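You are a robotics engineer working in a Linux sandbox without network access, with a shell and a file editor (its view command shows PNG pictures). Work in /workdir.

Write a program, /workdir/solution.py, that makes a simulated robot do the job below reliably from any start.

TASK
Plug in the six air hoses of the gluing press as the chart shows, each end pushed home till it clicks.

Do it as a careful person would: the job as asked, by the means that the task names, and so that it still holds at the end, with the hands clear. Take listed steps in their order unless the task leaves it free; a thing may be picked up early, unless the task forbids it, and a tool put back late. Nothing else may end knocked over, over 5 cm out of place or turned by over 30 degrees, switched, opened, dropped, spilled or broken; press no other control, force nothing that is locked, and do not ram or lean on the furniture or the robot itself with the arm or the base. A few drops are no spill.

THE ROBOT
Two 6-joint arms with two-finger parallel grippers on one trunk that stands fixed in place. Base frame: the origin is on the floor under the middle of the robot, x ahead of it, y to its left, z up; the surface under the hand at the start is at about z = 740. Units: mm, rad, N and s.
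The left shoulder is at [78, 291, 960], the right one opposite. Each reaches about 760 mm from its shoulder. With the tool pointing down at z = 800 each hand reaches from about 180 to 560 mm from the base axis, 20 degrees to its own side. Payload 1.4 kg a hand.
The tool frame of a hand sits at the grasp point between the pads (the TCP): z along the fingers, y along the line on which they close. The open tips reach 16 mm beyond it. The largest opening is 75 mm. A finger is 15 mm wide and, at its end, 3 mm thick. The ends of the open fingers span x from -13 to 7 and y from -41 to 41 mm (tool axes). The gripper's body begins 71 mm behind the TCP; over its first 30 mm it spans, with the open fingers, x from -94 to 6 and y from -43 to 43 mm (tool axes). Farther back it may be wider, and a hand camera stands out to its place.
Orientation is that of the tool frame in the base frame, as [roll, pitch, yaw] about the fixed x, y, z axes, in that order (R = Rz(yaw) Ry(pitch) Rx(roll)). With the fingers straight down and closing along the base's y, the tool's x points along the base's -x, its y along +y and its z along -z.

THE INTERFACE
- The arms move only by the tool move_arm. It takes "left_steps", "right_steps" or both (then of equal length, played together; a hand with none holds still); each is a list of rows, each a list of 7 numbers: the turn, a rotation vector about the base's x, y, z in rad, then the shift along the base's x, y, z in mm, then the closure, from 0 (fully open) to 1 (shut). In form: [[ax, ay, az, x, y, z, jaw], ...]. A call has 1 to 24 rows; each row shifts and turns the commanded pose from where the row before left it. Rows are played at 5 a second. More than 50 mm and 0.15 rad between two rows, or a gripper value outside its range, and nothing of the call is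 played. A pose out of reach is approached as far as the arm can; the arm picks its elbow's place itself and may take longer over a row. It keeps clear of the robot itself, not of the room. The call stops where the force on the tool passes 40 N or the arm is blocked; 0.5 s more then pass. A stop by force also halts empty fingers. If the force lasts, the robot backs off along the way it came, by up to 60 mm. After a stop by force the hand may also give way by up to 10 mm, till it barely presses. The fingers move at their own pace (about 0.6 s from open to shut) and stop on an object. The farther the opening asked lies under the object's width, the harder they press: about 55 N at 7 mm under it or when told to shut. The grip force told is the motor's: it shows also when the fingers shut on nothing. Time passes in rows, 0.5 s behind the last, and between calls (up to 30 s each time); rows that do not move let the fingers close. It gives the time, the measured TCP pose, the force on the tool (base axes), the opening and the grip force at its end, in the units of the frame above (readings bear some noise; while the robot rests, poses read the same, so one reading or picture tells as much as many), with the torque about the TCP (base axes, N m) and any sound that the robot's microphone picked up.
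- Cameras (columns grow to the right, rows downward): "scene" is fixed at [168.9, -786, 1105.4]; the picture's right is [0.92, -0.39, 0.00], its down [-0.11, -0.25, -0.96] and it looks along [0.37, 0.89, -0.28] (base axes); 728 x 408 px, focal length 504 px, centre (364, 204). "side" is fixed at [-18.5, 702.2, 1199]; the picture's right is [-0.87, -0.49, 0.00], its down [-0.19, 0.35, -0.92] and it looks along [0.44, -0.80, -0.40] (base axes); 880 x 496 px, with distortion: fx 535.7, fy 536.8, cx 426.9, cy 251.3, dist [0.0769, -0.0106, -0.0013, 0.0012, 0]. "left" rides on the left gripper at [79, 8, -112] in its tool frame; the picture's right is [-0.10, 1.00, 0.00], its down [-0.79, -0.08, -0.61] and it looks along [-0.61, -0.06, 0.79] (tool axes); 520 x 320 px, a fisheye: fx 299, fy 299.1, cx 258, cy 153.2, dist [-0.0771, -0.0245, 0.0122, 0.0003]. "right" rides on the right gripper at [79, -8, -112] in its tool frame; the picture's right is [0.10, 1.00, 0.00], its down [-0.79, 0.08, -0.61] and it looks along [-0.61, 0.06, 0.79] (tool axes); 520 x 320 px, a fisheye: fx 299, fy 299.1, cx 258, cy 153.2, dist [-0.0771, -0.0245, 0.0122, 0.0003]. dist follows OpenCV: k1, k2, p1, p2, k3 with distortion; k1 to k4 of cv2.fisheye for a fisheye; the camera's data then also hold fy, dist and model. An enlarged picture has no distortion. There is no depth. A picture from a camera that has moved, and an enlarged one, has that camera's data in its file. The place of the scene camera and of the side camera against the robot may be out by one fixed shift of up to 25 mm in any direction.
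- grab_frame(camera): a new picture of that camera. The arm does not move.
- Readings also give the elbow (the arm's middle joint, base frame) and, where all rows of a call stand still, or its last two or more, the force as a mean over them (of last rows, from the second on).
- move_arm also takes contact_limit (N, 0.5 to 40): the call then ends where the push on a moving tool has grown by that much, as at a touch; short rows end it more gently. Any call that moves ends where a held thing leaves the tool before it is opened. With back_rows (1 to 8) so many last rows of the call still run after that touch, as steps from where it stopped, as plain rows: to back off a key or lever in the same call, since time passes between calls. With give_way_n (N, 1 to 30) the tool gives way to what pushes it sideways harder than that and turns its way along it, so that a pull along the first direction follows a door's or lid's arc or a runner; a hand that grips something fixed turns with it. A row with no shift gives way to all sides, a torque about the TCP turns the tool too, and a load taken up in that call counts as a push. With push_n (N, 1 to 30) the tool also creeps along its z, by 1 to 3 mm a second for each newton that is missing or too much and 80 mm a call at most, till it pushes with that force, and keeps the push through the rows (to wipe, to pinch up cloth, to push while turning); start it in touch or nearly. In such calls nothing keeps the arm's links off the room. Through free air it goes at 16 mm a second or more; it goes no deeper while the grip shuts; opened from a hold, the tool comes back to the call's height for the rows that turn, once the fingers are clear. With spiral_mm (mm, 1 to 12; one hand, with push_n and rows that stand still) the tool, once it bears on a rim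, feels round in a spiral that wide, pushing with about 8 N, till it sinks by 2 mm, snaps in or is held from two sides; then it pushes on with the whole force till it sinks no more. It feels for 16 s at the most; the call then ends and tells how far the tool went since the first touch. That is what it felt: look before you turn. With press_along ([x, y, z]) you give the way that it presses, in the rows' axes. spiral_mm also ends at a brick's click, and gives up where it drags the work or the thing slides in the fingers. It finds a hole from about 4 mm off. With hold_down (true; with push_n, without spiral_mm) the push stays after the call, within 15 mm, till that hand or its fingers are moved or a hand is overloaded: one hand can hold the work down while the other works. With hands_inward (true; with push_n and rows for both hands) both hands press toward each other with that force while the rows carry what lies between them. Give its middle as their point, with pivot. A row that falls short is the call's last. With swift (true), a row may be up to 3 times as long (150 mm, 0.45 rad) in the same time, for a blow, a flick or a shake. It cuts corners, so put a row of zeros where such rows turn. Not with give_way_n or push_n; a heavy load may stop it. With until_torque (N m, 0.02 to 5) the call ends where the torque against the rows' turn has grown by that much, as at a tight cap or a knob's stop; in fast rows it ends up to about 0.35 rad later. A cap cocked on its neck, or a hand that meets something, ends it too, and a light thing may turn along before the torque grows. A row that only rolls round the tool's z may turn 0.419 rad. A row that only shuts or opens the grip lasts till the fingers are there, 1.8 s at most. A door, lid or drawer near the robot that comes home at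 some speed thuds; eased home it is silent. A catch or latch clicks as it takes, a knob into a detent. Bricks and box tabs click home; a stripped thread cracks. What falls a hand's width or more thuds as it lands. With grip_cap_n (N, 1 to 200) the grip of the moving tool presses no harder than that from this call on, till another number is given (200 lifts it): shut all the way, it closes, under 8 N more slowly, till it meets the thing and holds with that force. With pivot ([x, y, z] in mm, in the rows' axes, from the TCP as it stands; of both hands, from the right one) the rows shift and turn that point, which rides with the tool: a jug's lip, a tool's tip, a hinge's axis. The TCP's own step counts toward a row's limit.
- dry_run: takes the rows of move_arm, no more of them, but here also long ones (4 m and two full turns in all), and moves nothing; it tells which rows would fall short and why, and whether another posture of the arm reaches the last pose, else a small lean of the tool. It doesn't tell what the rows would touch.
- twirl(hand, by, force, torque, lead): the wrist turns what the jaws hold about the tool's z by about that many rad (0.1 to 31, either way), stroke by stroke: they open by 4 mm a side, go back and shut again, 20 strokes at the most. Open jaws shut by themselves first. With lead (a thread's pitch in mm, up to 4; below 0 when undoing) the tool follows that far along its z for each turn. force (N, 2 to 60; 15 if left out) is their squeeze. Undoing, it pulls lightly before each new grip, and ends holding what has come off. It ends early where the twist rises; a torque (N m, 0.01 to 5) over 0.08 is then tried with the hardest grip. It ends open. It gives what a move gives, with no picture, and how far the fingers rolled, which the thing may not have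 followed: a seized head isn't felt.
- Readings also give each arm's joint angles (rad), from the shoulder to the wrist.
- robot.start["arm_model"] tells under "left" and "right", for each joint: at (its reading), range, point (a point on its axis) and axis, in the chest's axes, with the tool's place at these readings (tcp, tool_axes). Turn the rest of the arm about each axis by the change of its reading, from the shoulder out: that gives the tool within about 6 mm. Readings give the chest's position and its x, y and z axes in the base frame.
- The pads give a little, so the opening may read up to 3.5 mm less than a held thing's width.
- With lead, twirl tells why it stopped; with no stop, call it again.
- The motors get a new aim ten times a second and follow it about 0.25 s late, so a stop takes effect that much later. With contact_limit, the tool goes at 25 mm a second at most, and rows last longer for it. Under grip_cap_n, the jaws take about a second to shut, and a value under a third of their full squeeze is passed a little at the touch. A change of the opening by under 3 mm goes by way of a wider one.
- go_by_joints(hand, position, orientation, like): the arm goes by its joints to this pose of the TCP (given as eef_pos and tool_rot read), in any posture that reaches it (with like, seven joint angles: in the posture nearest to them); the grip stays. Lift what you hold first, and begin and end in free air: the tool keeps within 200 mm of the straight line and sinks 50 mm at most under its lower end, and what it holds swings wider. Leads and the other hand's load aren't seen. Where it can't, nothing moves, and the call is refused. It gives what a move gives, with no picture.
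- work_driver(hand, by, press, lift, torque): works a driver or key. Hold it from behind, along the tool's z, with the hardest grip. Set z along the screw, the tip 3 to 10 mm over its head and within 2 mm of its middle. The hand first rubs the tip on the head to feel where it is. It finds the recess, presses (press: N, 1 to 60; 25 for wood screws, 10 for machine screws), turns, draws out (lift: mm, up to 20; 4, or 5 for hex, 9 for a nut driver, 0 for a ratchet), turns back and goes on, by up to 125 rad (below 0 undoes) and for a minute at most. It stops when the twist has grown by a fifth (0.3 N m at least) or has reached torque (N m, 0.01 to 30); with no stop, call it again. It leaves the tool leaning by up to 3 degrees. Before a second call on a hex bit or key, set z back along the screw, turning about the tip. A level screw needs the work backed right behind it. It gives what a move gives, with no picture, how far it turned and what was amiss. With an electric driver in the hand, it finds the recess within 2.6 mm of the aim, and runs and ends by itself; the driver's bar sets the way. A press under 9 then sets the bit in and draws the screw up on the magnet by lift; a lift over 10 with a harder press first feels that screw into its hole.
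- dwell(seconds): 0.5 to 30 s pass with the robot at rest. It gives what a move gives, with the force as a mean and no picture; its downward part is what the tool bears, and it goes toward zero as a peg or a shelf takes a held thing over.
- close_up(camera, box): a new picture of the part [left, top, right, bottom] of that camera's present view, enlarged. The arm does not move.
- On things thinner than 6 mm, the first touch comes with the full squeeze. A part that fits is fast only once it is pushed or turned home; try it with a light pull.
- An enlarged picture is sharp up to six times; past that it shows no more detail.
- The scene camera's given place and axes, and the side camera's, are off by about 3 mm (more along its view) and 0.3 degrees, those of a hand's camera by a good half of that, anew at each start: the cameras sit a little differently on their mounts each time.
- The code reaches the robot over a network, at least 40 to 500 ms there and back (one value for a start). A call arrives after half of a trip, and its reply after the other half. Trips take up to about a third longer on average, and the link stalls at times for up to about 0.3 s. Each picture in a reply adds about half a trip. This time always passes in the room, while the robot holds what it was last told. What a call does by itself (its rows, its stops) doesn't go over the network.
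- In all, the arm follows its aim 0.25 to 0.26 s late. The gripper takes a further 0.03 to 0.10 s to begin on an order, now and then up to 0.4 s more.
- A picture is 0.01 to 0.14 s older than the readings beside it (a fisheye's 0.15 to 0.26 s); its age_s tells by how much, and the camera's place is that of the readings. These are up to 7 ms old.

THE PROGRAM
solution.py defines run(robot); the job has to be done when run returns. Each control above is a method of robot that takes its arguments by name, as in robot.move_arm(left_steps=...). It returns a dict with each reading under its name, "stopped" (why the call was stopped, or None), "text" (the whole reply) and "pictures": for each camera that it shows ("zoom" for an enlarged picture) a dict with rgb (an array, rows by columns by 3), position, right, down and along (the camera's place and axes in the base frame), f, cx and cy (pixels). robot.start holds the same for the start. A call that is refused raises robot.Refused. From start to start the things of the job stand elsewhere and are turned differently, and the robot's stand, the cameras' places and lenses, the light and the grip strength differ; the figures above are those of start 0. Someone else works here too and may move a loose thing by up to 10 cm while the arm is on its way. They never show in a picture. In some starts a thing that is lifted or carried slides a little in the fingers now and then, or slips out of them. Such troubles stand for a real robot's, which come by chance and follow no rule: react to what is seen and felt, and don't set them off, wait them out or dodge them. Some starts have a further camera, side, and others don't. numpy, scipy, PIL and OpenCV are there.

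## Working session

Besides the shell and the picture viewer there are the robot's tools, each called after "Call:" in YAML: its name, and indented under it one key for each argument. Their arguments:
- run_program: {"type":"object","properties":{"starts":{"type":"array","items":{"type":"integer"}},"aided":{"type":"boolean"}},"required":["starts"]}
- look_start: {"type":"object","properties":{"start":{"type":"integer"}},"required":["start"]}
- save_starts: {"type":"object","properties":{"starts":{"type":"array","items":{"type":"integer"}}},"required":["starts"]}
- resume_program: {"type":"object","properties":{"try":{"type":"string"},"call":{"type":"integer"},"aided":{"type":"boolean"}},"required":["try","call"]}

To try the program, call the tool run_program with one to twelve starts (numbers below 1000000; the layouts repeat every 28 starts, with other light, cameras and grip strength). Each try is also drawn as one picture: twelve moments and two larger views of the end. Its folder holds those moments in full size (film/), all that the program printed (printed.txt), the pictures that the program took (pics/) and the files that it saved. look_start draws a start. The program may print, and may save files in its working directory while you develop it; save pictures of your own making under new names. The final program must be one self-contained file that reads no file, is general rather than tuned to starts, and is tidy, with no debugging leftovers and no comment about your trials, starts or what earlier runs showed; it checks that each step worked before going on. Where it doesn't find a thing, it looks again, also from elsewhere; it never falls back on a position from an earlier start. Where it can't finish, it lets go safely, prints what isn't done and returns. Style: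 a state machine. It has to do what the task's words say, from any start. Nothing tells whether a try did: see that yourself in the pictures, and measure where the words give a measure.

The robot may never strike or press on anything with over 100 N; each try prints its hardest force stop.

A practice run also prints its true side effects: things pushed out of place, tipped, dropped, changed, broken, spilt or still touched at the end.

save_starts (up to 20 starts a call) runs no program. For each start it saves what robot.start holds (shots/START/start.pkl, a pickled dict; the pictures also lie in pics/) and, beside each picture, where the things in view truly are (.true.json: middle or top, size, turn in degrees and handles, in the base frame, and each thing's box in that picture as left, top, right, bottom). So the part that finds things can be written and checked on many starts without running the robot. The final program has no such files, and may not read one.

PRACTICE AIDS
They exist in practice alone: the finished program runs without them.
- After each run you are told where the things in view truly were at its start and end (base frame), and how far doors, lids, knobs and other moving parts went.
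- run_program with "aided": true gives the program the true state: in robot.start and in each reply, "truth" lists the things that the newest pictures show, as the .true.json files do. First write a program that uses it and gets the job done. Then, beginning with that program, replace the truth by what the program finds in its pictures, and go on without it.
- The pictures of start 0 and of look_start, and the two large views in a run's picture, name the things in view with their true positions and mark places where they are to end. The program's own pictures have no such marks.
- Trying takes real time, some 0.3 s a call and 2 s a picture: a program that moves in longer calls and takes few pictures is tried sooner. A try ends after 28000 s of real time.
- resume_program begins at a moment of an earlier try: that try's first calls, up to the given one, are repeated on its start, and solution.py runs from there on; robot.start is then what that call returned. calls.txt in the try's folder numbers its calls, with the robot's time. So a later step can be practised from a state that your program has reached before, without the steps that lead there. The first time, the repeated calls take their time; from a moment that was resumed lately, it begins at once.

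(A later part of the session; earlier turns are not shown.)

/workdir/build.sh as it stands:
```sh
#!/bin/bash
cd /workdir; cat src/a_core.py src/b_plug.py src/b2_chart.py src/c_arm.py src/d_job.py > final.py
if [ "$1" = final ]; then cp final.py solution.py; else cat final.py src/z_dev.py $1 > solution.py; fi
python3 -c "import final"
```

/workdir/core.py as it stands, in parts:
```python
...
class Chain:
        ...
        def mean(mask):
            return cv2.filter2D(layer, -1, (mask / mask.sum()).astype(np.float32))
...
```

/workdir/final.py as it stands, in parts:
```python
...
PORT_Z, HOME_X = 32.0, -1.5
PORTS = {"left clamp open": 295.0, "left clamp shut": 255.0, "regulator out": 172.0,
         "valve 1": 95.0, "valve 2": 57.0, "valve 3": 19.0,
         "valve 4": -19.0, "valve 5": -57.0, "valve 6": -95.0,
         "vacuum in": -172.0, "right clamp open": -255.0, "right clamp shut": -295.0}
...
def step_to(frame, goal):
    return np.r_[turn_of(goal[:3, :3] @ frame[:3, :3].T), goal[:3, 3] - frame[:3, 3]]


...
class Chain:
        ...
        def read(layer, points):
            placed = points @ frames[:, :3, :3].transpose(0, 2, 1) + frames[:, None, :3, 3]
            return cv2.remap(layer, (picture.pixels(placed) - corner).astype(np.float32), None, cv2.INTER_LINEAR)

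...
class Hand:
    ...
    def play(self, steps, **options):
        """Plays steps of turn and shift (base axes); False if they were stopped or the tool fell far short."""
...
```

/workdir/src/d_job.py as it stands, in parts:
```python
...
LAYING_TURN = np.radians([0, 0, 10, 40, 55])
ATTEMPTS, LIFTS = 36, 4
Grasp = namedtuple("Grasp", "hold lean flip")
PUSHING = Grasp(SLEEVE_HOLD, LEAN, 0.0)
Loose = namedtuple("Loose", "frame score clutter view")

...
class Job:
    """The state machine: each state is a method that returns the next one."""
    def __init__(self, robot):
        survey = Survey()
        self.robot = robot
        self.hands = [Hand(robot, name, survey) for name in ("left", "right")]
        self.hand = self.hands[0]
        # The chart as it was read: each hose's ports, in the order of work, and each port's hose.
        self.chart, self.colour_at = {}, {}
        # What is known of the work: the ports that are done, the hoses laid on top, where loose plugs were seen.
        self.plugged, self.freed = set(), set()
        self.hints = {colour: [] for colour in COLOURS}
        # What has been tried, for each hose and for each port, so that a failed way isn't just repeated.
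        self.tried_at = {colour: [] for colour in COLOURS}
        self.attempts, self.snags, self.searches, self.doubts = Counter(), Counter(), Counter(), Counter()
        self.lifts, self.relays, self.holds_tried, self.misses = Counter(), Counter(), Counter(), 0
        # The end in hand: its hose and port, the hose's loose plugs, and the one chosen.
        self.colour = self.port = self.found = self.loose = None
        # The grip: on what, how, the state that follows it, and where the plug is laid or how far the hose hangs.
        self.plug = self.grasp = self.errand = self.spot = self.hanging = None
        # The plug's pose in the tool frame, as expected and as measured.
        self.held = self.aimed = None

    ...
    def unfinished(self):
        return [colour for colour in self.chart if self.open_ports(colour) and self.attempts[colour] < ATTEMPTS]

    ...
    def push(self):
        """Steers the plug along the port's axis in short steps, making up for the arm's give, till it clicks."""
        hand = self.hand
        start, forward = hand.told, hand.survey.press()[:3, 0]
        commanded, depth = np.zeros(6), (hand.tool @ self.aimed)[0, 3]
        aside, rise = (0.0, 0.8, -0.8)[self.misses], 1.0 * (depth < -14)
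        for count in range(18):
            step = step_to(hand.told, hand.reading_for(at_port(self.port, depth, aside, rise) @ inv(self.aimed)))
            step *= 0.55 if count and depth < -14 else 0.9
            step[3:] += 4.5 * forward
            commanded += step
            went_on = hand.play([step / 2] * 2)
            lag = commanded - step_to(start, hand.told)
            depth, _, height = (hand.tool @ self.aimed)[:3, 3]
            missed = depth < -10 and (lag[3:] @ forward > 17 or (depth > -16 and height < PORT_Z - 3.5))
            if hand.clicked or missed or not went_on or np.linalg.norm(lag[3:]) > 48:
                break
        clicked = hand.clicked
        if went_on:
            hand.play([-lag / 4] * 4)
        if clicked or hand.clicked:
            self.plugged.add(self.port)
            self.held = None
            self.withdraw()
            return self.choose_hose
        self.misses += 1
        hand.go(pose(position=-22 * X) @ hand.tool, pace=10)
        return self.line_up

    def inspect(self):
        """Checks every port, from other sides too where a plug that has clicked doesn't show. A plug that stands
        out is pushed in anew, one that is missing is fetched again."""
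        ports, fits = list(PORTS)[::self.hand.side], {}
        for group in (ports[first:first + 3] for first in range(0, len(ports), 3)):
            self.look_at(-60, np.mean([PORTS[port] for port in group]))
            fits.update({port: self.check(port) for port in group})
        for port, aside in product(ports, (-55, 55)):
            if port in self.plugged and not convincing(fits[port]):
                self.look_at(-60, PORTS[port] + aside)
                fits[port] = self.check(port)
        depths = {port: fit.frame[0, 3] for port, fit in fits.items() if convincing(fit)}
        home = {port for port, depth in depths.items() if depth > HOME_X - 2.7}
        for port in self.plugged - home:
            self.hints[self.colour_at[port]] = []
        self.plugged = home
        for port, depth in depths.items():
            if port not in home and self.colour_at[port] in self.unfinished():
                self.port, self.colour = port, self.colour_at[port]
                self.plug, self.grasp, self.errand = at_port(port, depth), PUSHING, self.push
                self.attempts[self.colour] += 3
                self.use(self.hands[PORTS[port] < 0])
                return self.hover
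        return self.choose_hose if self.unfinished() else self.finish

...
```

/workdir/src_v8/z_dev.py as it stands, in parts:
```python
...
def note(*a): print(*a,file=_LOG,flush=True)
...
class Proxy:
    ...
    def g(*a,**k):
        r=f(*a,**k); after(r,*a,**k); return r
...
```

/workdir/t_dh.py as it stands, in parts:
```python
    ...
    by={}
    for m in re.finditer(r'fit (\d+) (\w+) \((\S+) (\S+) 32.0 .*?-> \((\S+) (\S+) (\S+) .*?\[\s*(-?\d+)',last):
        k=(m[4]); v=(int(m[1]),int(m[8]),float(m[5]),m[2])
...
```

```bash
cd /workdir && grep -n -A22 '^PUSH' runs/022_start190/log.txt | cut -c1-170 | head -150
```

```text
68:PUSH vacuum in black try 1 t=80 n=34 
69-   35 82s r 2 [-0.1  0.1  0.   4.5  3.9 -0.3] at [ -48.1 -169.2   45. ] F [-3.2 -0.9  0.6] gap 14.4   
70-   36 83s r 2 [-0.1  0.4 -0.1  4.6  0.  -0.2] at [ -42.8 -169.6   45.3] F [-2.6 -0.8  1. ] gap 14.4   
71-   37 84s r 2 [-0.1  0.2 -0.1  4.5  0.3 -0.3] at [ -39.1 -169.2   44.9] F [-2.2 -0.8  0.5] gap 14.4   
72-   38 85s r 2 [ 0.1 -0.2  0.   4.5 -0.  -0.2] at [ -36.4 -169.4   43.5] F [-3.1 -0.1  1.2] gap 14.4   
73-   39 86s r 2 [-0.1 -0.6  0.   4.4  0.2  1. ] at [ -35.1 -169.7   43.5] F [-3.9 -0.3  2.4] gap 14.4   
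74-   40 87s r 2 [ 0.2 -0.5 -0.3  4.4  0.4  1. ] at [ -33.4 -169.5   43.4] F [-5.3 -0.4  3.4] gap 14.4   
75-   41 88s r 2 [ 0.4 -0.7 -0.1  4.4  0.3  1.1] at [ -31.3 -170.    43.7] F [-7.5 -0.3  3.8] gap 14.4   
76-   42 89s r 2 [-0.1 -0.6 -0.1  4.4  0.7  0.9] at [ -30.3 -169.9   43.2] F [-10.   -1.1   7.3] gap 14.4   
77-   43 90s r 2 [ 0.1 -0.6 -0.1  4.4  0.6  1.4] at [ -29.1 -169.9   43.2] F [-10.7  -0.3  10.2] gap 14.4   
78-   44 91s r 2 [ 0.2 -0.8  0.   4.3  0.6  1.4] at [ -24.8 -169.8   42.7] F [-9.2 -0.3 10.1] gap 14.4 snap  
79-   45 92s r 4 [ -1.2   3.9   0.7 -14.2  -3.2  -8.1] at [ -25.6 -169.7   43. ] F [-5.6  0.9  4.4] gap 14.4   
80-   46 94s r 1 [0. 0. 0. 0. 0. 0.] at [ -25.7 -169.3   43.4] F [ 1.1 -0.1  0.4] gap 23.7   
81-   47 95s r 3 [  0.   -0.    0.  -12.4   0.1  65.4] at [ -34.1 -170.2  105.9] F [ 2.2  0.3 -1.6] gap 23.7   
82-CHOOSE_HOSE vacuum in black try 1 t=95 n=47 
83-FIND_ENDS vacuum in black try 2 t=95 n=47 
84-   48 98s r 9 [   0.4   33.5   -0.4 -114.1  177.1   77.7] at [-150.8    4.5  189.9] F [-2.7 -2.3 -2.1] gap 75.0   
85-  look 50 right sighted True offset [ 0.1  0.1 -0.1  0.2  0.1  0.3]
86-  found 50 black (-31.3 8.5 7.0 h14 p0) (-75.6 -285.2 7.0 h-38 p0) (-47.1 110.2 7.0 h172 p0) 
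87-  fit 51 black (-31.3 8.5 7.0 h14 p0) -> (-30.7 8.9 7.0 h14 p0) [149  94  85  42  51] 
88-  clutter [0, 0]
89-  fit 52 black (-75.6 -285.2 7.0 h-38 p0) -> (-76.0 -286.0 7.0 h-39 p0) [79 25 64 20 10] 
90-  fit 53 black (-47.1 110.2 7.0 h172 p0) -> (-46.4 110.2 7.0 h171 p0) [96 47 54 27 18] 
--
113:PUSH valve 6 black try 2 t=121 n=66 
114-   67 124s r 2 [0.3 0.2 0.4 4.6 4.4 1.9] at [-47.1 -90.7  45.8] F [-2.3 -1.7  0.3] gap 14.4   
115-   68 124s r 2 [-0.1 -0.  -0.1  4.5 -0.8 -0.2] at [-41.7 -91.9  46.4] F [-2.3 -0.8  1. ] gap 14.4   
116-   69 126s r 2 [-0.4 -0.  -0.1  4.5 -0.3 -0.8] at [-38.  -91.5  45.1] F [-2.2 -0.3  1.6] gap 14.4   
117-   70 126s r 2 [-0.1 -0.1  0.1  4.5 -0.6  0.4] at [-36.4 -92.6  43.9] F [-2.3  0.2  0.9] gap 14.4   
118-   71 128s r 2 [ 0.1 -0.6 -0.4  4.4  0.4  1.5] at [-34.8 -92.7  44.4] F [-4.3 -1.1 -0.5] gap 14.4   
119-   72 128s r 2 [ 0.3 -0.8 -0.3  4.3  0.5  1.1] at [-33.6 -92.6  44.1] F [-4.2 -0.1  4. ] gap 14.4   
120-   73 129s r 2 [ 0.4 -0.8 -0.2  4.3  0.4  1.3] at [-31.4 -92.6  44. ] F [-7.4 -0.6  4.2] gap 14.4   
121-   74 130s r 2 [ 0.2 -0.5  0.   4.4  0.4  1.4] at [-30.3 -92.6  44. ] F [-10.2  -2.    4.6] gap 14.4   
122-   75 131s r 2 [ 0.4 -0.6 -0.1  4.4  0.4  1.4] at [-29.  -92.8  44.1] F [-11.   -1.6   6.7] gap 14.4   
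123-   76 132s r 2 [ 0.3 -0.7 -0.   4.3  0.6  1.3] at [-26.6 -92.9  44.2] F [-9.4 -1.1  6.3] gap 14.4   
124-   77 133s r 2 [ 0.1 -1.  -0.1  4.3  0.7  1.2] at [-24.  -93.3  43.8] F [-10.9  -1.    8. ] gap 14.4 snap  
125-   78 135s r 4 [ -1.3   5.6   1.2 -18.6  -2.3 -10.2] at [-25.4 -92.4  43.5] F [-6.6 -1.8  3.9] gap 14.4   
126-   79 137s r 1 [0. 0. 0. 0. 0. 0.] at [-25.8 -91.4  44.1] F [-0.1  0.3 -0.3] gap 23.4   
127-   80 138s r 3 [  0.   -0.    0.  -12.3   0.   65.5] at [-33.7 -90.8 106.6] F [ 0.6 -0.1 -1. ] gap 23.4   
128-CHOOSE_HOSE valve 6 black try 2 t=138 n=80 
129-FIND_ENDS valve 6 blue try 1 t=138 n=80 
130-   81 141s r 15 [  -0.2   29.    -0.6 -218.2 -309.5  112.9] at [-251.8 -400.5  223.4] F [-1.1  0.7 -0.6] gap 23.4   
131-   82 144s l 10 [  -2.6    8.2   -1.3   19.8 -259.8  -31.7] at [-222.1  142.   187. ] F [-1.   1.3 -0.5] gap 75.0   
132-  look 84 left sighted True offset [-0.1 -0.1  0.  -0.3  0.3 -0.1]
133-  found 84 blue (-134.3 113.0 7.0 h-3 p0) (-130.7 166.5 7.0 h-4 p0) 
134-  fit 85 blue (-134.3 113.0 7.0 h-3 p0) -> (-134.0 113.3 7.0 h-4 p0) [185  81  91  51   5] 
135-  clutter [77, 48]
--
160:PUSH valve 1 blue try 1 t=169 n=99 
161-   100 171s l 2 [-0.3  0.2 -0.3  4.6  4.2  1.8] at [-52.   95.8  44.1] F [-1.3  0.8 -0.3] gap 14.6   
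162-   101 172s l 2 [-0.1  0.2 -0.3  4.6  0.5  0.3] at [-46.5  95.9  46.2] F [-2.5  1.6  1.6] gap 14.6   
163-   102 173s l 2 [ 0.1  0.2 -0.1  4.6  0.4 -0.9] at [-42.4  95.9  46. ] F [-2.2  0.6  0.9] gap 14.6   
164-   103 174s l 2 [ 0.1  0.1  0.1  4.5  0.6 -1.3] at [-38.8  96.4  43.1] F [-2.3  0.9  0.8] gap 14.6   
165-   104 175s l 2 [ 0.  -0.2  0.2  4.4  0.1  1.3] at [-37.   97.8  43. ] F [-2.9  1.4  0.1] gap 14.6   
166-   105 176s l 2 [-0.2 -0.7  0.2  4.3 -1.1  1.5] at [-35.8  97.8  43.1] F [-5.1  2.3  1.7] gap 14.6   
167-   106 177s l 2 [-0.3 -0.8  0.2  4.3 -1.1  1.4] at [-34.5  97.3  43.4] F [-5.3  2.5  1.9] gap 14.6   
168-   107 178s l 2 [-0.5 -0.8 -0.   4.3 -0.6  1.2] at [-32.5  97.7  42.6] F [-5.9  1.2  3. ] gap 14.6   
169-   108 179s l 2 [-0.2 -0.6 -0.1  4.4 -1.   1.9] at [-31.1  97.8  43.4] F [-7.2  3.3  0.5] gap 14.6   
170-   109 180s l 2 [-0.5 -0.7  0.2  4.3 -1.   1.2] at [-29.7  98.1  43.3] F [-10.2   1.1   5.9] gap 14.6   
171-   110 181s l 2 [-0.4 -1.1  0.2  4.2 -1.4  1.3] at [-26.4  97.9  42.5] F [-7.2  0.9  7.8] gap 14.6 snap  
172-   111 182s l 4 [  2.4   4.4  -0.6 -17.7   6.8  -9.6] at [-27.5  97.9  42.7] F [-0.7 -1.2  1.8] gap 14.6   
173-   112 184s l 1 [0. 0. 0. 0. 0. 0.] at [-26.8  98.5  42.4] F [ 1.5 -1.1 -0.7] gap 23.5   
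174-   113 185s l 3 [ -0.    0.1   0.  -13.4  -0.2  65.3] at [-40.3  97.5 108.1] F [ 0.5 -1.2 -1.9] gap 23.5   
175-CHOOSE_HOSE valve 1 blue try 1 t=185 n=113 
176-FIND_ENDS valve 1 blue try 2 t=185 n=113 
177-   114 187s l 8 [  -0.5   34.9   -0.2 -186.6   12.9   74.1] at [-222.3  114.5  185.1] F [ 2.1 -0.8  0.2] gap 74.6   
178-  look 116 left sighted True offset [-0.2 -0.1 -0.2 -0.4  1.2 -0. ]
179-  found 116 blue (-134.9 112.4 7.0 h-3 p0) (-44.9 106.8 7.0 h155 p0) 
180-  fit 117 blue (-134.9 112.4 7.0 h-3 p0) -> (-134.7 112.7 7.0 h-4 p0) [180  80  90  48   2] 
181-  clutter [79, 48]
182-  fit 118 blue (-44.9 106.8 7.0 h155 p0) -> (-43.4 106.7 7.0 h158 p0) [89 37 53 26 17] 
--
234:PUSH regulator out blue try 3 t=251 n=151 
235-   152 253s l 2 [ 0.1  0.1 -0.2  4.6  2.4  1.3] at [-49.1 172.7  44.7] F [-2.2  0.8  0.4] gap 14.5   
236-   153 254s l 2 [ 0.1  0.3 -0.3  4.6  0.6 -0.1] at [-44.9 174.1  43.8] F [-2.9  1.4  1.5] gap 14.5   
237-   154 255s l 2 [ 0.1  0.1 -0.2  4.5 -0.1  0.4] at [-40.4 173.7  44.2] F [-1.8  0.3  0. ] gap 14.5   
238-   155 256s l 2 [ 0.   0.1 -0.2  4.5  0.   0.3] at [-38.4 174.   43. ] F [-2.9 -0.4  0.4] gap 14.5   
239-   156 257s l 2 [-0.1 -0.5  0.4  4.3 -0.2  1.4] at [-36.8 174.   42.9] F [-3.9  1.1  1.8] gap 14.5   
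240-   157 258s l 2 [-0.3 -0.6  0.3  4.3 -0.2  1.5] at [-35.3 174.5  43.1] F [-6.6  1.7  3.1] gap 14.5   
241-   158 259s l 2 [-0.4 -0.9  0.1  4.2 -0.7  1.4] at [-33.2 174.3  43.1] F [-5.3  1.5  0.7] gap 14.5   
242-   159 260s l 2 [-0.2 -0.5 -0.   4.4 -0.5  1.4] at [-31.7 174.4  43.3] F [-6.1  0.1  4.3] gap 14.5   
243-   160 261s l 2 [-0.2 -0.7 -0.   4.3 -0.6  1.2] at [-30.  174.5  43.3] F [-9.4 -0.5 10. ] gap 14.5   
244-   161 262s l 2 [-0.2 -1.   0.2  4.2 -0.7  1.2] at [-28.8 174.2  42.6] F [-8.8  0.5  7.2] gap 14.5   
245-   162 263s l 2 [-0.2 -0.5  0.1  4.4 -0.4  1.8] at [-25.5 174.2  42.6] F [-10.2   1.2   9.1] gap 14.5 snap  
246-   163 265s l 4 [  1.9   4.6  -0.3 -16.5   4.4 -12.3] at [-26.9 174.6  41.6] F [-6.5  0.8  7.2] gap 14.5   
247-   164 266s l 1 [0. 0. 0. 0. 0. 0.] at [-24.2 174.6  41.7] F [-1.1  0.1  1.3] gap 23.3   
248-   165 267s l 3 [ -0.    0.    0.  -13.2  -0.3  65.5] at [-36.3 173.7 104.3] F [ 0.4  0.3 -1. ] gap 23.3   
249-CHOOSE_HOSE regulator out blue try 3 t=267 n=165 
250-FIND_ENDS regulator out green try 1 t=267 n=165 
251-   166 269s l 7 [  -0.8   35.4   -0.5 -127.3  -66.7   76.7] at [-160.1  112.1  186.6] F [-2.2  0.8 -1. ] gap 74.9   
252-  look 168 left sighted True offset [-0.  -0.1 -0.2 -0.2  0.7 -0.1]
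253-  found 168 green (-70.5 63.9 7.0 h-31 p0) (-42.8 109.6 7.0 h-31 p0) 
254-  fit 169 green (-70.5 63.9 7.0 h-31 p0) -> (-69.9 63.9 7.0 h-31 p0) [170  86  82  44   4] 
255-  clutter [0, 0]
256-  fit 170 green (-42.8 109.6 7.0 h-31 p0) -> (-42.2 110.1 7.0 h-31 p0) [161  82  73  43   4] 
--
315:PUSH valve 3 green try 2 t=361 n=210 
316-   211 363s r 2 [-0.1  0.2  0.   4.5  0.1  1.6] at [-44.8  21.5  45.7] F [-1.9 -1.6  0.2] gap 14.5   
317-   212 364s r 2 [-0.1  0.3  0.1  4.6  0.2 -0.4] at [-39.7  21.5  45.5] F [-3.  -3.1  0.3] gap 14.5   
318-   213 365s r 2 [-0.   0.1 -0.   4.5  0.3 -0.4] at [-37.   21.1  44.7] F [-3.1 -0.8  0.5] gap 14.5   
319-   214 366s r 2 [ 0.1 -0.2  0.   4.5  0.7  0.3] at [-34.6  21.8  43.5] F [-4.8 -2.2  2.2] gap 14.5   
320-   215 367s r 2 [ 0.3 -0.6 -0.1  4.3  0.   1.4] at [-33.2  21.   43.6] F [-4.2  1.5  2.8] gap 14.5   
321-   216 368s r 2 [ 0.4 -0.6 -0.3  4.4  0.8  1.3] at [-30.6  21.5  43.7] F [-3.1  0.9  3.8] gap 14.5   
322-   217 369s r 2 [ 0.2 -0.5 -0.2  4.4  0.3  1.2] at [-29.5  20.9  44. ] F [-7.7 -1.2  0.6] gap 14.5   
323-   218 370s r 2 [ 0.1 -0.6 -0.2  4.4  0.9  0.9] at [-28.1  20.9  43.7] F [-7.6  0.   7.2] gap 14.5   
324-   219 371s r 2 [ 0.6 -0.9 -0.2  4.3  0.8  1.2] at [-27.2  20.4  43.5] F [-9.5  0.2  8.8] gap 14.5   
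325-   220 372s r 2 [ 0.6 -0.8 -0.2  4.3  1.2  1.3] at [-26.3  20.4  43.1] F [-14.3  -3.2   7.2] gap 14.5   
326-   221 373s r 2 [ 0.7 -0.9 -0.3  4.3  1.2  1.7] at [-22.4  21.   43.1] F [-10.4   0.1   9.8] gap 14.5 snap  
327-   222 374s r 4 [ -3.1   4.9   1.2 -20.1  -7.2 -10.1] at [-24.2  21.6  43.4] F [-3.2 -0.1  1.5] gap 14.5   
328-   223 375s r 1 [0. 0. 0. 0. 0. 0.] at [-21.6  21.   43.6] F [-0.9  0.   0.2] gap 23.7   
329-   224 376s r 3 [  0.   -0.    0.  -12.6   0.3  65.3] at [-35.2  19.6 105. ] F [ 0.  -0.1 -1.7] gap 23.7   
330-CHOOSE_HOSE valve 3 green try 2 t=376 n=224 
331-FIND_ENDS valve 3 green try 3 t=376 n=224 
332-   225 379s r 8 [   0.6   34.1   -0.4 -150.3  -52.7   78.1] at [-184.7  -32.4  186.8] F [2.1 1.3 0.1] gap 74.6   
333-  look 227 right sighted True offset [ 0.  -0.  -0.1 -0.1  0.1  0.1]
334-  found 227 green (-59.7 -58.0 7.0 h5 p0) 
335-  fit 228 green (-59.7 -58.0 7.0 h5 p0) -> (-59.2 -57.9 7.0 h4 p0) [168  80  88  43   5] 
336-  clutter [0, 0]
337-CHOOSE_END valve 3 green try 3 t=380 n=228 
--
361:PUSH left clamp open green try 3 t=425 n=243 
362-   244 427s l 2 [ 0.5 -0.2  0.3  4.5  2.7  1.2] at [-49.  296.7  45.9] F [-2.  -0.5  1.4] gap 14.4   
363-   245 428s l 2 [ 0.2  0.1  0.1  4.5  0.  -0.3] at [-44.3 296.1  45.7] F [-2.  -0.2  1.6] gap 14.4   
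364-   246 429s l 2 [ 0.1  0.3  0.   4.6  0.4 -0.2] at [-38.5 296.2  45.8] F [-1.4 -0.6  0.8] gap 14.4   
365-   247 430s l 2 [ 0.2  0.5  0.   4.7  0.5 -0.4] at [-35.6 296.1  43.2] F [-4.  -0.5  2.1] gap 14.4   
366-   248 431s l 2 [-0.  -0.4  0.1  4.4  0.6  2. ] at [-34.1 296.8  43.8] F [-3.2 -1.   2.6] gap 14.4   
367-   249 432s l 2 [-0.1 -0.9  0.2  4.2 -0.1  1.6] at [-33.  297.2  44. ] F [-4.2 -0.8  3.3] gap 14.4   
368-   250 433s l 2 [-0.1 -0.8  0.2  4.2 -0.5  1.4] at [-30.7 296.4  44. ] F [-5.7 -0.1  3.4] gap 14.4   
369-   251 434s l 2 [-0.1 -0.6  0.   4.3  0.3  1.4] at [-29.1 296.6  44.1] F [-10.   -0.2   5.8] gap 14.4   
370-   252 435s l 2 [-0.  -1.2  0.1  4.1  0.1  1.4] at [-28.3 296.   43.1] F [-9.9  0.4  9. ] gap 14.4   
371-   253 436s l 2 [-0.1 -0.6 -0.   4.3  0.6  2.2] at [-27.8 296.8  43.6] F [-10.6  -1.3   8.8] gap 14.4   
372-   254 437s l 2 [ 0.1 -0.8 -0.   4.3 -0.   1.8] at [-25.1 297.   43.6] F [-11.3   0.8   6.5] gap 14.4   
373-   255 438s l 2 [-0.  -0.5 -0.1  4.3 -0.3  1.8] at [-23.2 296.9  43.7] F [-13.9   0.3   7.9] gap 14.4 snap  
374-   256 440s l 4 [ -0.3   5.6  -0.7 -20.8  -0.5 -14.1] at [-24.3 296.9  43.1] F [-6.9 -0.4  5.3] gap 14.4   
375-   257 440s l 1 [0. 0. 0. 0. 0. 0.] at [-23.3 296.9  43.3] F [-0.5  0.6  1.1] gap 23.6   
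376-   258 442s l 3 [ -0.    0.   -0.  -12.9  -0.1  65.9] at [-33.6 297.6 107.8] F [ 0.5  0.5 -1.7] gap 23.6   
377-CHOOSE_HOSE left clamp open green try 3 t=442 n=258 
378-FIND_ENDS left clamp open white try 1 t=442 n=258 
379-   259 445s l 11 [   1.2   26.6    0.8 -214.   103.9  107. ] at [-249.2  400.1  219.7] F [ 0.4 -0.7 -0.6] gap 23.6   
380-   260 446s r 6 [ -0.    5.1   0.5  77.4  75.5 -34.2] at [-173.5 -325.7  185.7] F [-2.4 -0.6 -1.3] gap 74.6   
381-  look 262 right sighted True offset [-0.2 -0.4  0.3 -1.2 -0.1 -1. ]
382-  found 262 white (-78.7 -289.2 7.0 h-12 p0) (-90.3 -341.8 7.0 h-12 p0) 
383-  fit 263 white (-78.7 -289.2 7.0 h-12 p0) -> (-78.7 -288.7 7.0 h-13 p0) [177  83  76  51   9] 
--
409:PUSH valve 4 white try 1 t=483 n=277 
410-   278 485s r 2 [ 0.7 -0.3 -0.1  4.5  3.1  4. ] at [-51.8 -15.4  45.5] F [-1.2 -0.7 -0.4] gap 14.4   
411-   279 486s r 2 [ 0.   0.2 -0.   4.5 -0.3 -0.2] at [-47.2 -16.4  46. ] F [-3.  -1.8  0.9] gap 14.4   
412-   280 487s r 2 [-0.1  0.2  0.1  4.5  0.2 -0.5] at [-43.3 -15.8  46. ] F [-1.7 -2.4  0.3] gap 14.4   
413-   281 488s r 2 [-0.3  0.1 -0.   4.5 -0.1 -0.5] at [-38.9 -14.4  45.5] F [-3.  -1.8  0.3] gap 14.4   
414-   282 489s r 2 [-0.1 -0.2 -0.   4.4 -1.5 -0.2] at [-37.  -16.7  44.2] F [-2.6 -1.9 -0.4] gap 14.4   
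```

```bash
cd /workdir && cat > t_dh2.py <<'EOF'
import glob,re,numpy as np,sys
from final import PORTS
R=[]
num=r'(-?\d+\.?\d*)'
def vec(s): return np.array([float(v) for v in re.findall(num,s)])
for f in sorted(sum((glob.glob(p+'/log.txt') for p in sys.argv[1:]),[])):
    t=open(f).read()
    if 'INSPECT' not in t: continue
    last=t[t.rindex('INSPECT'):]; by={}
    for m in re.finditer(r'fit (\d+) (\w+) \((\S+) (\S+) 32.0 .*?-> \((\S+) (\S+) (\S+) .*?\[\s*(-?\d+)',last):
        k=float(m[4]); v=(int(m[1]),int(m[8]),float(m[5]),float(m[7]))
        if k not in by or v[:2]>by[k][:2]: by[k]=v
    P={}; seen={}
    for m in re.finditer(r'^PUSH (.*) (\w+) try.*\n((?:   .*\n)+)',t,re.M):
        L=[l for l in m[3].splitlines() if ' at [' in l]
        i=[n for n,l in enumerate(L) if 'snap' in l]
        if not i or len(L)<i[0]+4: continue
        i=i[0]; g=lambda n:[vec(s) for s in re.findall(r'\[([^\]]*)\]',L[n])]
        a,b,c,d=g(i-1),g(i),g(i+1),g(i+2)
        seen[m[2]]=seen.get(m[2],0)+1
        P[PORTS[m[1]]]=(seen[m[2]],b[1][0]-a[1][0],c[1][0]-b[1][0],d[1][0]-c[1][0],b[2][0],c[2][0],c[2][2],c[0][3],abs(PORTS[m[1]]))
    R+=[(by[k][2],by[k][3],*v) for k,v in P.items() if k in by]
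R=np.array(R); print(R.shape)
for j,n in enumerate('z end last_step relax open Fclick Frelax Fzrelax lag absy'.split(),1):
    o=np.argsort(R[:,j],kind='stable'); print('%-10s r=%5.2f'%(n,np.corrcoef(R[:,0],R[:,j])[0,1]),' | '.join('%5.1f: %4.1f %2.0f%%'%(np.median(R[q,j]),np.mean(R[q,0]),100*np.mean(R[q,0]<-1.8)) for q in np.array_split(o,6)))
EOF
python3 t_dh2.py 'runs/018_*' 'runs/019_*' 'runs/022_*'
```

```text
(432, 11)
z          r= 0.28  31.9: -1.8 58% |  32.0: -1.6 43% |  32.1: -1.4 19% |  32.1: -1.3 10% |  32.2: -1.3  3% |  32.3: -1.3  8%
end        r= 0.09   1.0: -1.4 18% |   1.0: -1.6 28% |   1.0: -1.6 33% |   2.0: -1.5 25% |   2.0: -1.5 25% |   2.0: -1.3 12%
last_step  r= 0.17   2.1: -1.5 24% |   2.5: -1.4 19% |   2.9: -1.8 46% |   3.3: -1.5 26% |   3.6: -1.4 15% |   4.1: -1.3 11%
relax      r=-0.22  -1.8: -1.4 21% |  -1.5: -1.4 14% |  -1.3: -1.4 17% |  -1.1: -1.5 22% |  -0.9: -1.5 25% |  -0.6: -1.8 43%
open       r= 0.12  -0.3: -1.4 21% |   0.0: -1.6 36% |   0.6: -1.6 35% |   1.1: -1.4 17% |   1.7: -1.4 19% |   2.4: -1.3 14%
Fclick     r=-0.16 -14.8: -1.4 17% | -13.5: -1.2  7% | -12.1: -1.4 14% | -11.1: -1.6 32% | -10.3: -1.5 29% |  -8.8: -1.7 43%
Frelax     r=-0.10  -6.5: -1.4 21% |  -4.9: -1.4 17% |  -3.9: -1.5 19% |  -3.1: -1.6 29% |  -2.0: -1.5 26% |  -0.8: -1.6 29%
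Fzrelax    r= 0.00   0.7: -1.6 33% |   2.2: -1.4 17% |   3.3: -1.5 24% |   4.1: -1.4 15% |   5.2: -1.5 25% |   7.1: -1.5 28%
lag        r=-0.04 -23.6: -1.6 35% | -20.7: -1.3  6% | -19.4: -1.4 19% | -18.3: -1.4 19% | -16.9: -1.4 18% | -14.5: -1.7 44%
absy       r=-0.24  19.0: -1.3 14% |  57.0: -1.2  6% |  95.0: -1.5 24% | 172.0: -1.6 24% | 255.0: -1.8 46% | 295.0: -1.5 29%
```

```bash
cd /workdir && python3 - <<'EOF'
p='src/d_job.py'; s=open(p).read()
def rep(a,b):
    global s
    assert s.count(a)==1,(s.count(a),a); s=s.replace(a,b)
rep('''ATTEMPTS, LIFTS = 36, 4
''','''ATTEMPTS, LIFTS = 36, 4
# Steps of a push: at most, after the click, and on a plug that is latched already.
PUSH_STEPS, SEATING_STEPS, PRESSING_STEPS = 18, 2, 7
''')
rep('''        self.lifts, self.relays, self.holds_tried, self.misses = Counter(), Counter(), Counter(), 0
''','''        self.lifts, self.relays, self.holds_tried, self.misses = Counter(), Counter(), Counter(), 0
        self.pressed_again = set()
''')
rep('''        """Steers the plug along the port's axis in short steps, making up for the arm's give, till it clicks."""
''','''        """Steers the plug along the port's axis in short steps, making up for the arm's give, till it clicks,
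        and a little further to the port's bottom."""
''')
rep('''        for count in range(18):
            step = step_to(''','''        count, last = 0, PRESSING_STEPS if self.port in self.plugged else PUSH_STEPS
        while count < last:
            step = step_to(''')
rep('''            went_on = hand.play([step / 2] * 2)
            lag =''','''            went_on = hand.play([step / 2] * 2)
            count += 1
            if hand.clicked:
                self.plugged.add(self.port)
                last = count + SEATING_STEPS
            lag =''')
rep('''            if hand.clicked or missed or not went_on or np.linalg.norm(lag[3:]) > 48:
                break
        clicked = hand.clicked
        if went_on:
            hand.play([-lag / 4] * 4)
        if clicked or hand.clicked:
''','''            if missed or not went_on or np.linalg.norm(lag[3:]) > 48:
                break
        if went_on:
            hand.play([-lag / 4] * 4)
        if hand.clicked or self.port in self.plugged:
''')
rep('''        out is pushed in anew, one that is missing is fetched again."""''','''        out is pushed in anew, even if only by a little; one that is missing is fetched again."""''')
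rep('''        for port, depth in depths.items():
            if port not in home and self.colour_at[port] in self.unfinished():
                self.port,''','''        for port, depth in depths.items():
            proud = port in home - self.pressed_again and depth < HOME_X - 1.5
            if proud or (port not in home and self.colour_at[port] in self.unfinished()):
                self.pressed_again |= home & {port}
                self.port,''')
open(p,'w').write(s)
EOF
cat > src/x_seat.py <<'EOF'

# experiment: one or two steps after the click, by turns
_push=Job.push; _K=[0]
@functools.wraps(_push)
def push(self):
    global SEATING_STEPS
    _K[0]+=1; SEATING_STEPS=1+(_K[0]//2+_K[0])%2 if False else (1,2,2,1)[_K[0]%4]
    note('  seating',SEATING_STEPS)
    return _push(self)
Job.push=push
EOF
sed -i 's/1+(_K\[0\]\/\/2+_K\[0\])%2 if False else //' src/x_seat.py
./build.sh src/x_seat.py && diff src_v8/d_job.py src/d_job.py; timeout 500 python3 mock.py 1 | tail -5
```

```text
10a11,12
> # Steps of a push: at most, after the click, and on a plug that is latched already.
> PUSH_STEPS, SEATING_STEPS, PRESSING_STEPS = 18, 2, 7
115a118
>         self.pressed_again = set()
572c575,576
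<         """Steers the plug along the port's axis in short steps, making up for the arm's give, till it clicks."""
---
>         """Steers the plug along the port's axis in short steps, making up for the arm's give, till it clicks,
>         and a little further to the port's bottom."""
577c581,582
<         for count in range(18):
---
>         count, last = 0, PRESSING_STEPS if self.port in self.plugged else PUSH_STEPS
>         while count < last:
582a588,591
>             count += 1
>             if hand.clicked:
>                 self.plugged.add(self.port)
>                 last = count + SEATING_STEPS
586c595
<             if hand.clicked or missed or not went_on or np.linalg.norm(lag[3:]) > 48:
---
>             if missed or not went_on or np.linalg.norm(lag[3:]) > 48:
588d596
<         clicked = hand.clicked
591c599
<         if clicked or hand.clicked:
---
>         if hand.clicked or self.port in self.plugged:
602c610
<         out is pushed in anew, one that is missing is fetched again."""
---
>         out is pushed in anew, even if only by a little; one that is missing is fetched again."""
617c625,627
<             if port not in home and self.colour_at[port] in self.unfinished():
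---
>             proud = port in home - self.pressed_again and depth < HOME_X - 1.5
>             if proud or (port not in home and self.colour_at[port] in self.unfinished()):
>                 self.pressed_again |= home & {port}
body left lift 426 20
body left lift 426 20
body left lift 426 19
body left lift 426 17
t 618 []
```

Call:
run_program:
  starts: [252,253,256,258,260,262]

```text
start 252: the program ran to its end; ended at 981 s after 582 calls; force stops 0; side effects: none; picture: runs/030_start252/film.png
truly, at the start (base frame, mm): yellow air hose middle [297.0, 329.0, 743.0]; yellow hose plug middle [422.0, 289.0, 747.0], turned -120.0 degrees; yellow hose plug middle [395.0, 242.0, 747.0], turned -120.0 degrees; blue air hose middle [351.0, 191.0, 743.0]; blue hose plug middle [474.0, 236.0, 747.0], turned -82.0 degrees; blue hose plug middle [482.0, 183.0, 747.0], turned -82.0 degrees; green air hose middle [356.0, 82.0, 743.0]; green hose plug middle [485.0, 65.0, 747.0], turned -109.0 degrees; green hose plug middle [467.0, 14.0, 747.0], turned -109.0 degrees; black air hose middle [353.0, -12.0, 743.0]; black hose plug middle [477.0, -53.0, 747.0], turned -120.0 degrees; black hose plug middle [450.0, -99.0, 747.0], turned -120.0 degrees; red air hose middle [351.0, -168.0, 743.0]; red hose plug middle [481.0, -153.0, 747.0], turned -95.0 degrees; red hose plug middle [476.0, -206.0, 747.0], turned -95.0 degrees; white air hose middle [341.0, -286.0, 743.0]
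truly, at the end (base frame, mm): yellow air hose middle [455.0, -173.0, 777.0]; yellow hose plug middle [526.0, -67.0, 772.0], turned 90.0 degrees; yellow hose plug middle [526.0, -305.0, 772.0], turned -91.0 degrees; blue air hose middle [401.0, 122.0, 752.0]; blue hose plug middle [526.0, 162.0, 772.0], turned -90.0 degrees; blue hose plug middle [526.0, 85.0, 772.0], turned -90.0 degrees; green air hose middle [446.0, 145.0, 758.0]; green hose plug middle [526.0, 9.0, 772.0], turned -91.0 degrees; green hose plug middle [526.0, 285.0, 772.0], turned -90.0 degrees; black air hose middle [401.0, -147.0, 752.0]; black hose plug middle [526.0, -105.0, 772.0], turned -90.0 degrees; black hose plug middle [526.0, -182.0, 772.0], turned -90.0 degrees; red air hose middle [409.0, 154.0, 756.0]; red hose plug middle [526.0, 245.0, 772.0], turned -90.0 degrees; red hose plug middle [526.0, 47.0, 772.0], turned -90.0 degrees; white air hose middle [413.0, -147.0, 757.0]
The yellow hose has slipped out of the fingers.

start 253: the program ran to its end; ended at 780 s after 524 calls; force stops 0; side effects: none; picture: runs/030_start253/film.png
truly, at the start (base frame, mm): yellow air hose middle [368.0, 257.0, 743.0]; yellow hose plug middle [458.0, 352.0, 747.0], turned -55.0 degrees; yellow hose plug middle [489.0, 308.0, 747.0], turned -55.0 degrees; blue air hose middle [269.0, 83.0, 744.0]; blue hose plug middle [369.0, 166.0, 747.0], turned -64.0 degrees; blue hose plug middle [396.0, 119.0, 747.0], turned -63.0 degrees; green air hose middle [317.0, 65.0, 745.0]; green hose plug middle [447.0, 58.0, 747.0], turned -103.0 degrees; green hose plug middle [433.0, 5.0, 747.0], turned -108.0 degrees; black air hose middle [342.0, -101.0, 743.0]; black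 hose plug middle [468.0, -68.0, 747.0], turned -87.0 degrees; black hose plug middle [471.0, -122.0, 747.0], turned -87.0 degrees; red air hose middle [279.0, -172.0, 743.0]; red hose plug middle [409.0, -177.0, 747.0], turned -104.0 degrees; red hose plug middle [396.0, -227.0, 747.0], turned -102.0 degrees; white air hose middle [363.0, -272.0, 743.0]
truly, at the end (base frame, mm): yellow air hose middle [417.0, -194.0, 759.0]; yellow hose plug middle [526.0, -67.0, 772.0], turned -90.0 degrees; yellow hose plug middle [526.0, -305.0, 772.0], turned -90.0 degrees; blue air hose middle [401.0, 132.0, 753.0]; blue hose plug middle [526.0, 162.0, 772.0], turned -90.0 degrees; blue hose plug middle [526.0, 85.0, 772.0], turned -90.0 degrees; green air hose middle [421.0, 148.0, 757.0]; green hose plug middle [526.0, 285.0, 772.0], turned -90.0 degrees; green hose plug middle [526.0, 9.0, 772.0], turned -90.0 degrees; black air hose middle [401.0, -137.0, 753.0]; black hose plug middle [526.0, -105.0, 772.0], turned -90.0 degrees; black hose plug middle [526.0, -182.0, 772.0], turned -90.0 degrees; red air hose middle [408.0, 149.0, 757.0]; red hose plug middle [526.0, 245.0, 772.0], turned -90.0 degrees; red hose plug middle [526.0, 47.0, 772.0], turned -90.0 degrees; white air hose middle [413.0, -146.0, 757.0]

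start 256: the program ran to its end; ended at 786 s after 503 calls; force stops 0; side effects: none; picture: runs/030_start256/film.png
truly, at the start (base frame, mm): yellow air hose middle [339.0, 262.0, 743.0]; yellow hose plug middle [450.0, 331.0, 747.0], turned -70.0 degrees; yellow hose plug middle [469.0, 281.0, 747.0], turned -70.0 degrees; blue air hose middle [261.0, 160.0, 743.0]; blue hose plug middle [386.0, 195.0, 747.0], turned -86.0 degrees; blue hose plug middle [390.0, 142.0, 747.0], turned -86.0 degrees; green air hose middle [325.0, 83.0, 743.0]; green hose plug middle [454.0, 98.0, 747.0], turned -95.0 degrees; green hose plug middle [449.0, 45.0, 747.0], turned -95.0 degrees; black air hose middle [319.0, -82.0, 744.0]; black hose plug middle [432.0, -11.0, 747.0], turned -70.0 degrees; black hose plug middle [443.0, -60.0, 747.0], turned -67.0 degrees; red air hose middle [323.0, -156.0, 744.0]; red hose plug middle [452.0, -142.0, 747.0], turned -95.0 degrees; red hose plug middle [447.0, -196.0, 747.0], turned -96.0 degrees; white air hose middle [315.0, -365.0, 743.0]
truly, at the end (base frame, mm): yellow air hose middle [414.0, -190.0, 759.0]; yellow hose plug middle [526.0, -67.0, 772.0], turned -90.0 degrees; yellow hose plug middle [526.0, -305.0, 772.0], turned -90.0 degrees; blue air hose middle [402.0, 137.0, 753.0]; blue hose plug middle [526.0, 162.0, 772.0], turned -90.0 degrees; blue hose plug middle [526.0, 85.0, 772.0], turned -90.0 degrees; green air hose middle [421.0, 148.0, 755.0]; green hose plug middle [526.0, 285.0, 772.0], turned -90.0 degrees; green hose plug middle [526.0, 9.0, 772.0], turned -90.0 degrees; black air hose middle [401.0, -140.0, 753.0]; black hose plug middle [526.0, -105.0, 772.0], turned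 -90.0 degrees; black hose plug middle [526.0, -182.0, 772.0], turned -90.0 degrees; red air hose middle [408.0, 152.0, 757.0]; red hose plug middle [526.0, 245.0, 772.0], turned -90.0 degrees; red hose plug middle [526.0, 47.0, 772.0], turned -90.0 degrees; white air hose middle [413.0, -147.0, 757.0]

start 258: the program ran to its end; ended at 1150 s after 603 calls; force stops 0; side effects: none; picture: runs/030_start258/film.png
truly, at the start (base frame, mm): yellow air hose middle [284.0, 261.0, 743.0]; yellow hose plug middle [392.0, 334.0, 747.0], turned -68.0 degrees; yellow hose plug middle [413.0, 285.0, 747.0], turned -68.0 degrees; blue air hose middle [284.0, 166.0, 743.0]; blue hose plug middle [413.0, 182.0, 747.0], turned -95.0 degrees; blue hose plug middle [409.0, 128.0, 747.0], turned -95.0 degrees; green air hose middle [366.0, 91.0, 743.0]; green hose plug middle [496.0, 107.0, 747.0], turned -95.0 degrees; green hose plug middle [491.0, 53.0, 747.0], turned -95.0 degrees; black air hose middle [328.0, -153.0, 743.0]; black hose plug middle [423.0, -63.0, 747.0], turned -63.0 degrees; black hose plug middle [450.0, -109.0, 747.0], turned -59.0 degrees; red air hose middle [325.0, -198.0, 744.0]; red hose plug middle [450.0, -166.0, 747.0], turned -84.0 degrees; red hose plug middle [454.0, -217.0, 747.0], turned -90.0 degrees; white air hose middle [290.0, -341.0, 743.0]
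truly, at the end (base frame, mm): yellow air hose middle [414.0, -189.0, 759.0]; yellow hose plug middle [526.0, -67.0, 772.0], turned -90.0 degrees; yellow hose plug middle [526.0, -305.0, 772.0], turned -92.0 degrees; blue air hose middle [429.0, 152.0, 759.0]; blue hose plug middle [525.0, 85.0, 772.0], turned -91.0 degrees; blue hose plug middle [526.0, 162.0, 772.0], turned 88.0 degrees; green air hose middle [424.0, 156.0, 754.0]; green hose plug middle [526.0, 285.0, 772.0], turned -89.0 degrees; green hose plug middle [526.0, 9.0, 772.0], turned -90.0 degrees; black air hose middle [401.0, -148.0, 753.0]; black hose plug middle [526.0, -105.0, 772.0], turned -90.0 degrees; black hose plug middle [526.0, -182.0, 772.0], turned -90.0 degrees; red air hose middle [408.0, 151.0, 760.0]; red hose plug middle [526.0, 47.0, 772.0], turned 90.0 degrees; red hose plug middle [526.0, 245.0, 772.0], turned 90.0 degrees; white air hose middle [413.0, -148.0, 757.0]

start 260: the program ran to its end; ended at 863 s after 503 calls; force stops 0; side effects: none; picture: runs/030_start260/film.png
truly, at the start (base frame, mm): yellow air hose middle [309.0, 247.0, 743.0]; yellow hose plug middle [423.0, 312.0, 747.0], turned -72.0 degrees; yellow hose plug middle [439.0, 260.0, 747.0], turned -72.0 degrees; blue air hose middle [288.0, 126.0, 743.0]; blue hose plug middle [410.0, 172.0, 747.0], turned -81.0 degrees; blue hose plug middle [418.0, 118.0, 747.0], turned -81.0 degrees; green air hose middle [310.0, -18.0, 743.0]; green hose plug middle [416.0, 58.0, 747.0], turned -66.0 degrees; green hose plug middle [438.0, 8.0, 747.0], turned -66.0 degrees; black air hose middle [302.0, -121.0, 744.0]; black hose plug middle [427.0, -65.0, 747.0], turned -75.0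 degrees; black hose plug middle [424.0, -119.0, 747.0], turned -72.0 degrees; red air hose middle [327.0, -194.0, 744.0]; red hose plug middle [450.0, -188.0, 747.0], turned -99.0 degrees; red hose plug middle [454.0, -236.0, 747.0], turned -100.0 degrees; white air hose middle [299.0, -287.0, 743.0]
truly, at the end (base frame, mm): yellow air hose middle [439.0, -177.0, 770.0]; yellow hose plug middle [526.0, -305.0, 772.0], turned -90.0 degrees; yellow hose plug middle [526.0, -67.0, 772.0], turned 90.0 degrees; blue air hose middle [401.0, 132.0, 753.0]; blue hose plug middle [526.0, 162.0, 772.0], turned -90.0 degrees; blue hose plug middle [526.0, 85.0, 772.0], turned -90.0 degrees; green air hose middle [421.0, 148.0, 757.0]; green hose plug middle [526.0, 285.0, 772.0], turned -90.0 degrees; green hose plug middle [526.0, 9.0, 772.0], turned -91.0 degrees; black air hose middle [401.0, -149.0, 753.0]; black hose plug middle [526.0, -105.0, 772.0], turned -90.0 degrees; black hose plug middle [526.0, -182.0, 772.0], turned -90.0 degrees; red air hose middle [408.0, 148.0, 757.0]; red hose plug middle [526.0, 245.0, 772.0], turned -90.0 degrees; red hose plug middle [526.0, 47.0, 772.0], turned -90.0 degrees; white air hose middle [413.0, -147.0, 757.0]

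start 262: the program ran to its end; ended at 888 s after 511 calls; force stops 0; side effects: none; picture: runs/030_start262/film.png
truly, at the start (base frame, mm): yellow air hose middle [286.0, 237.0, 744.0]; yellow hose plug middle [380.0, 330.0, 747.0], turned -57.0 degrees; yellow hose plug middle [406.0, 281.0, 747.0], turned -58.0 degrees; blue air hose middle [279.0, 151.0, 744.0]; blue hose plug middle [397.0, 189.0, 747.0], turned -85.0 degrees; blue hose plug middle [415.0, 142.0, 747.0], turned -83.0 degrees; green air hose middle [355.0, 9.0, 743.0]; green hose plug middle [469.0, 72.0, 747.0], turned -73.0 degrees; green hose plug middle [485.0, 20.0, 747.0], turned -73.0 degrees; black air hose middle [365.0, -108.0, 743.0]; black hose plug middle [489.0, -70.0, 747.0], turned -85.0 degrees; black hose plug middle [494.0, -123.0, 747.0], turned -85.0 degrees; red air hose middle [353.0, -189.0, 743.0]; red hose plug middle [481.0, -163.0, 747.0], turned -91.0 degrees; red hose plug middle [480.0, -217.0, 747.0], turned -91.0 degrees; white air hose middle [307.0, -355.0, 743.0]
truly, at the end (base frame, mm): yellow air hose middle [415.0, -197.0, 763.0]; yellow hose plug middle [526.0, -67.0, 772.0], turned -89.0 degrees; yellow hose plug middle [526.0, -305.0, 772.0], turned -90.0 degrees; blue air hose middle [401.0, 123.0, 753.0]; blue hose plug middle [526.0, 162.0, 772.0], turned -90.0 degrees; blue hose plug middle [526.0, 85.0, 772.0], turned -90.0 degrees; green air hose middle [421.0, 147.0, 756.0]; green hose plug middle [526.0, 285.0, 772.0], turned -90.0 degrees; green hose plug middle [526.0, 9.0, 772.0], turned -91.0 degrees; black air hose middle [401.0, -139.0, 753.0]; black hose plug middle [526.0, -105.0, 772.0], turned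 -90.0 degrees; black hose plug middle [526.0, -182.0, 772.0], turned -90.0 degrees; red air hose middle [415.0, 162.0, 759.0]; red hose plug middle [526.0, 245.0, 772.0], turned -90.0 degrees; red hose plug middle [526.0, 47.0, 772.0], turned -90.0 degrees; white air hose middle [413.0, -145.0, 757.0]
```

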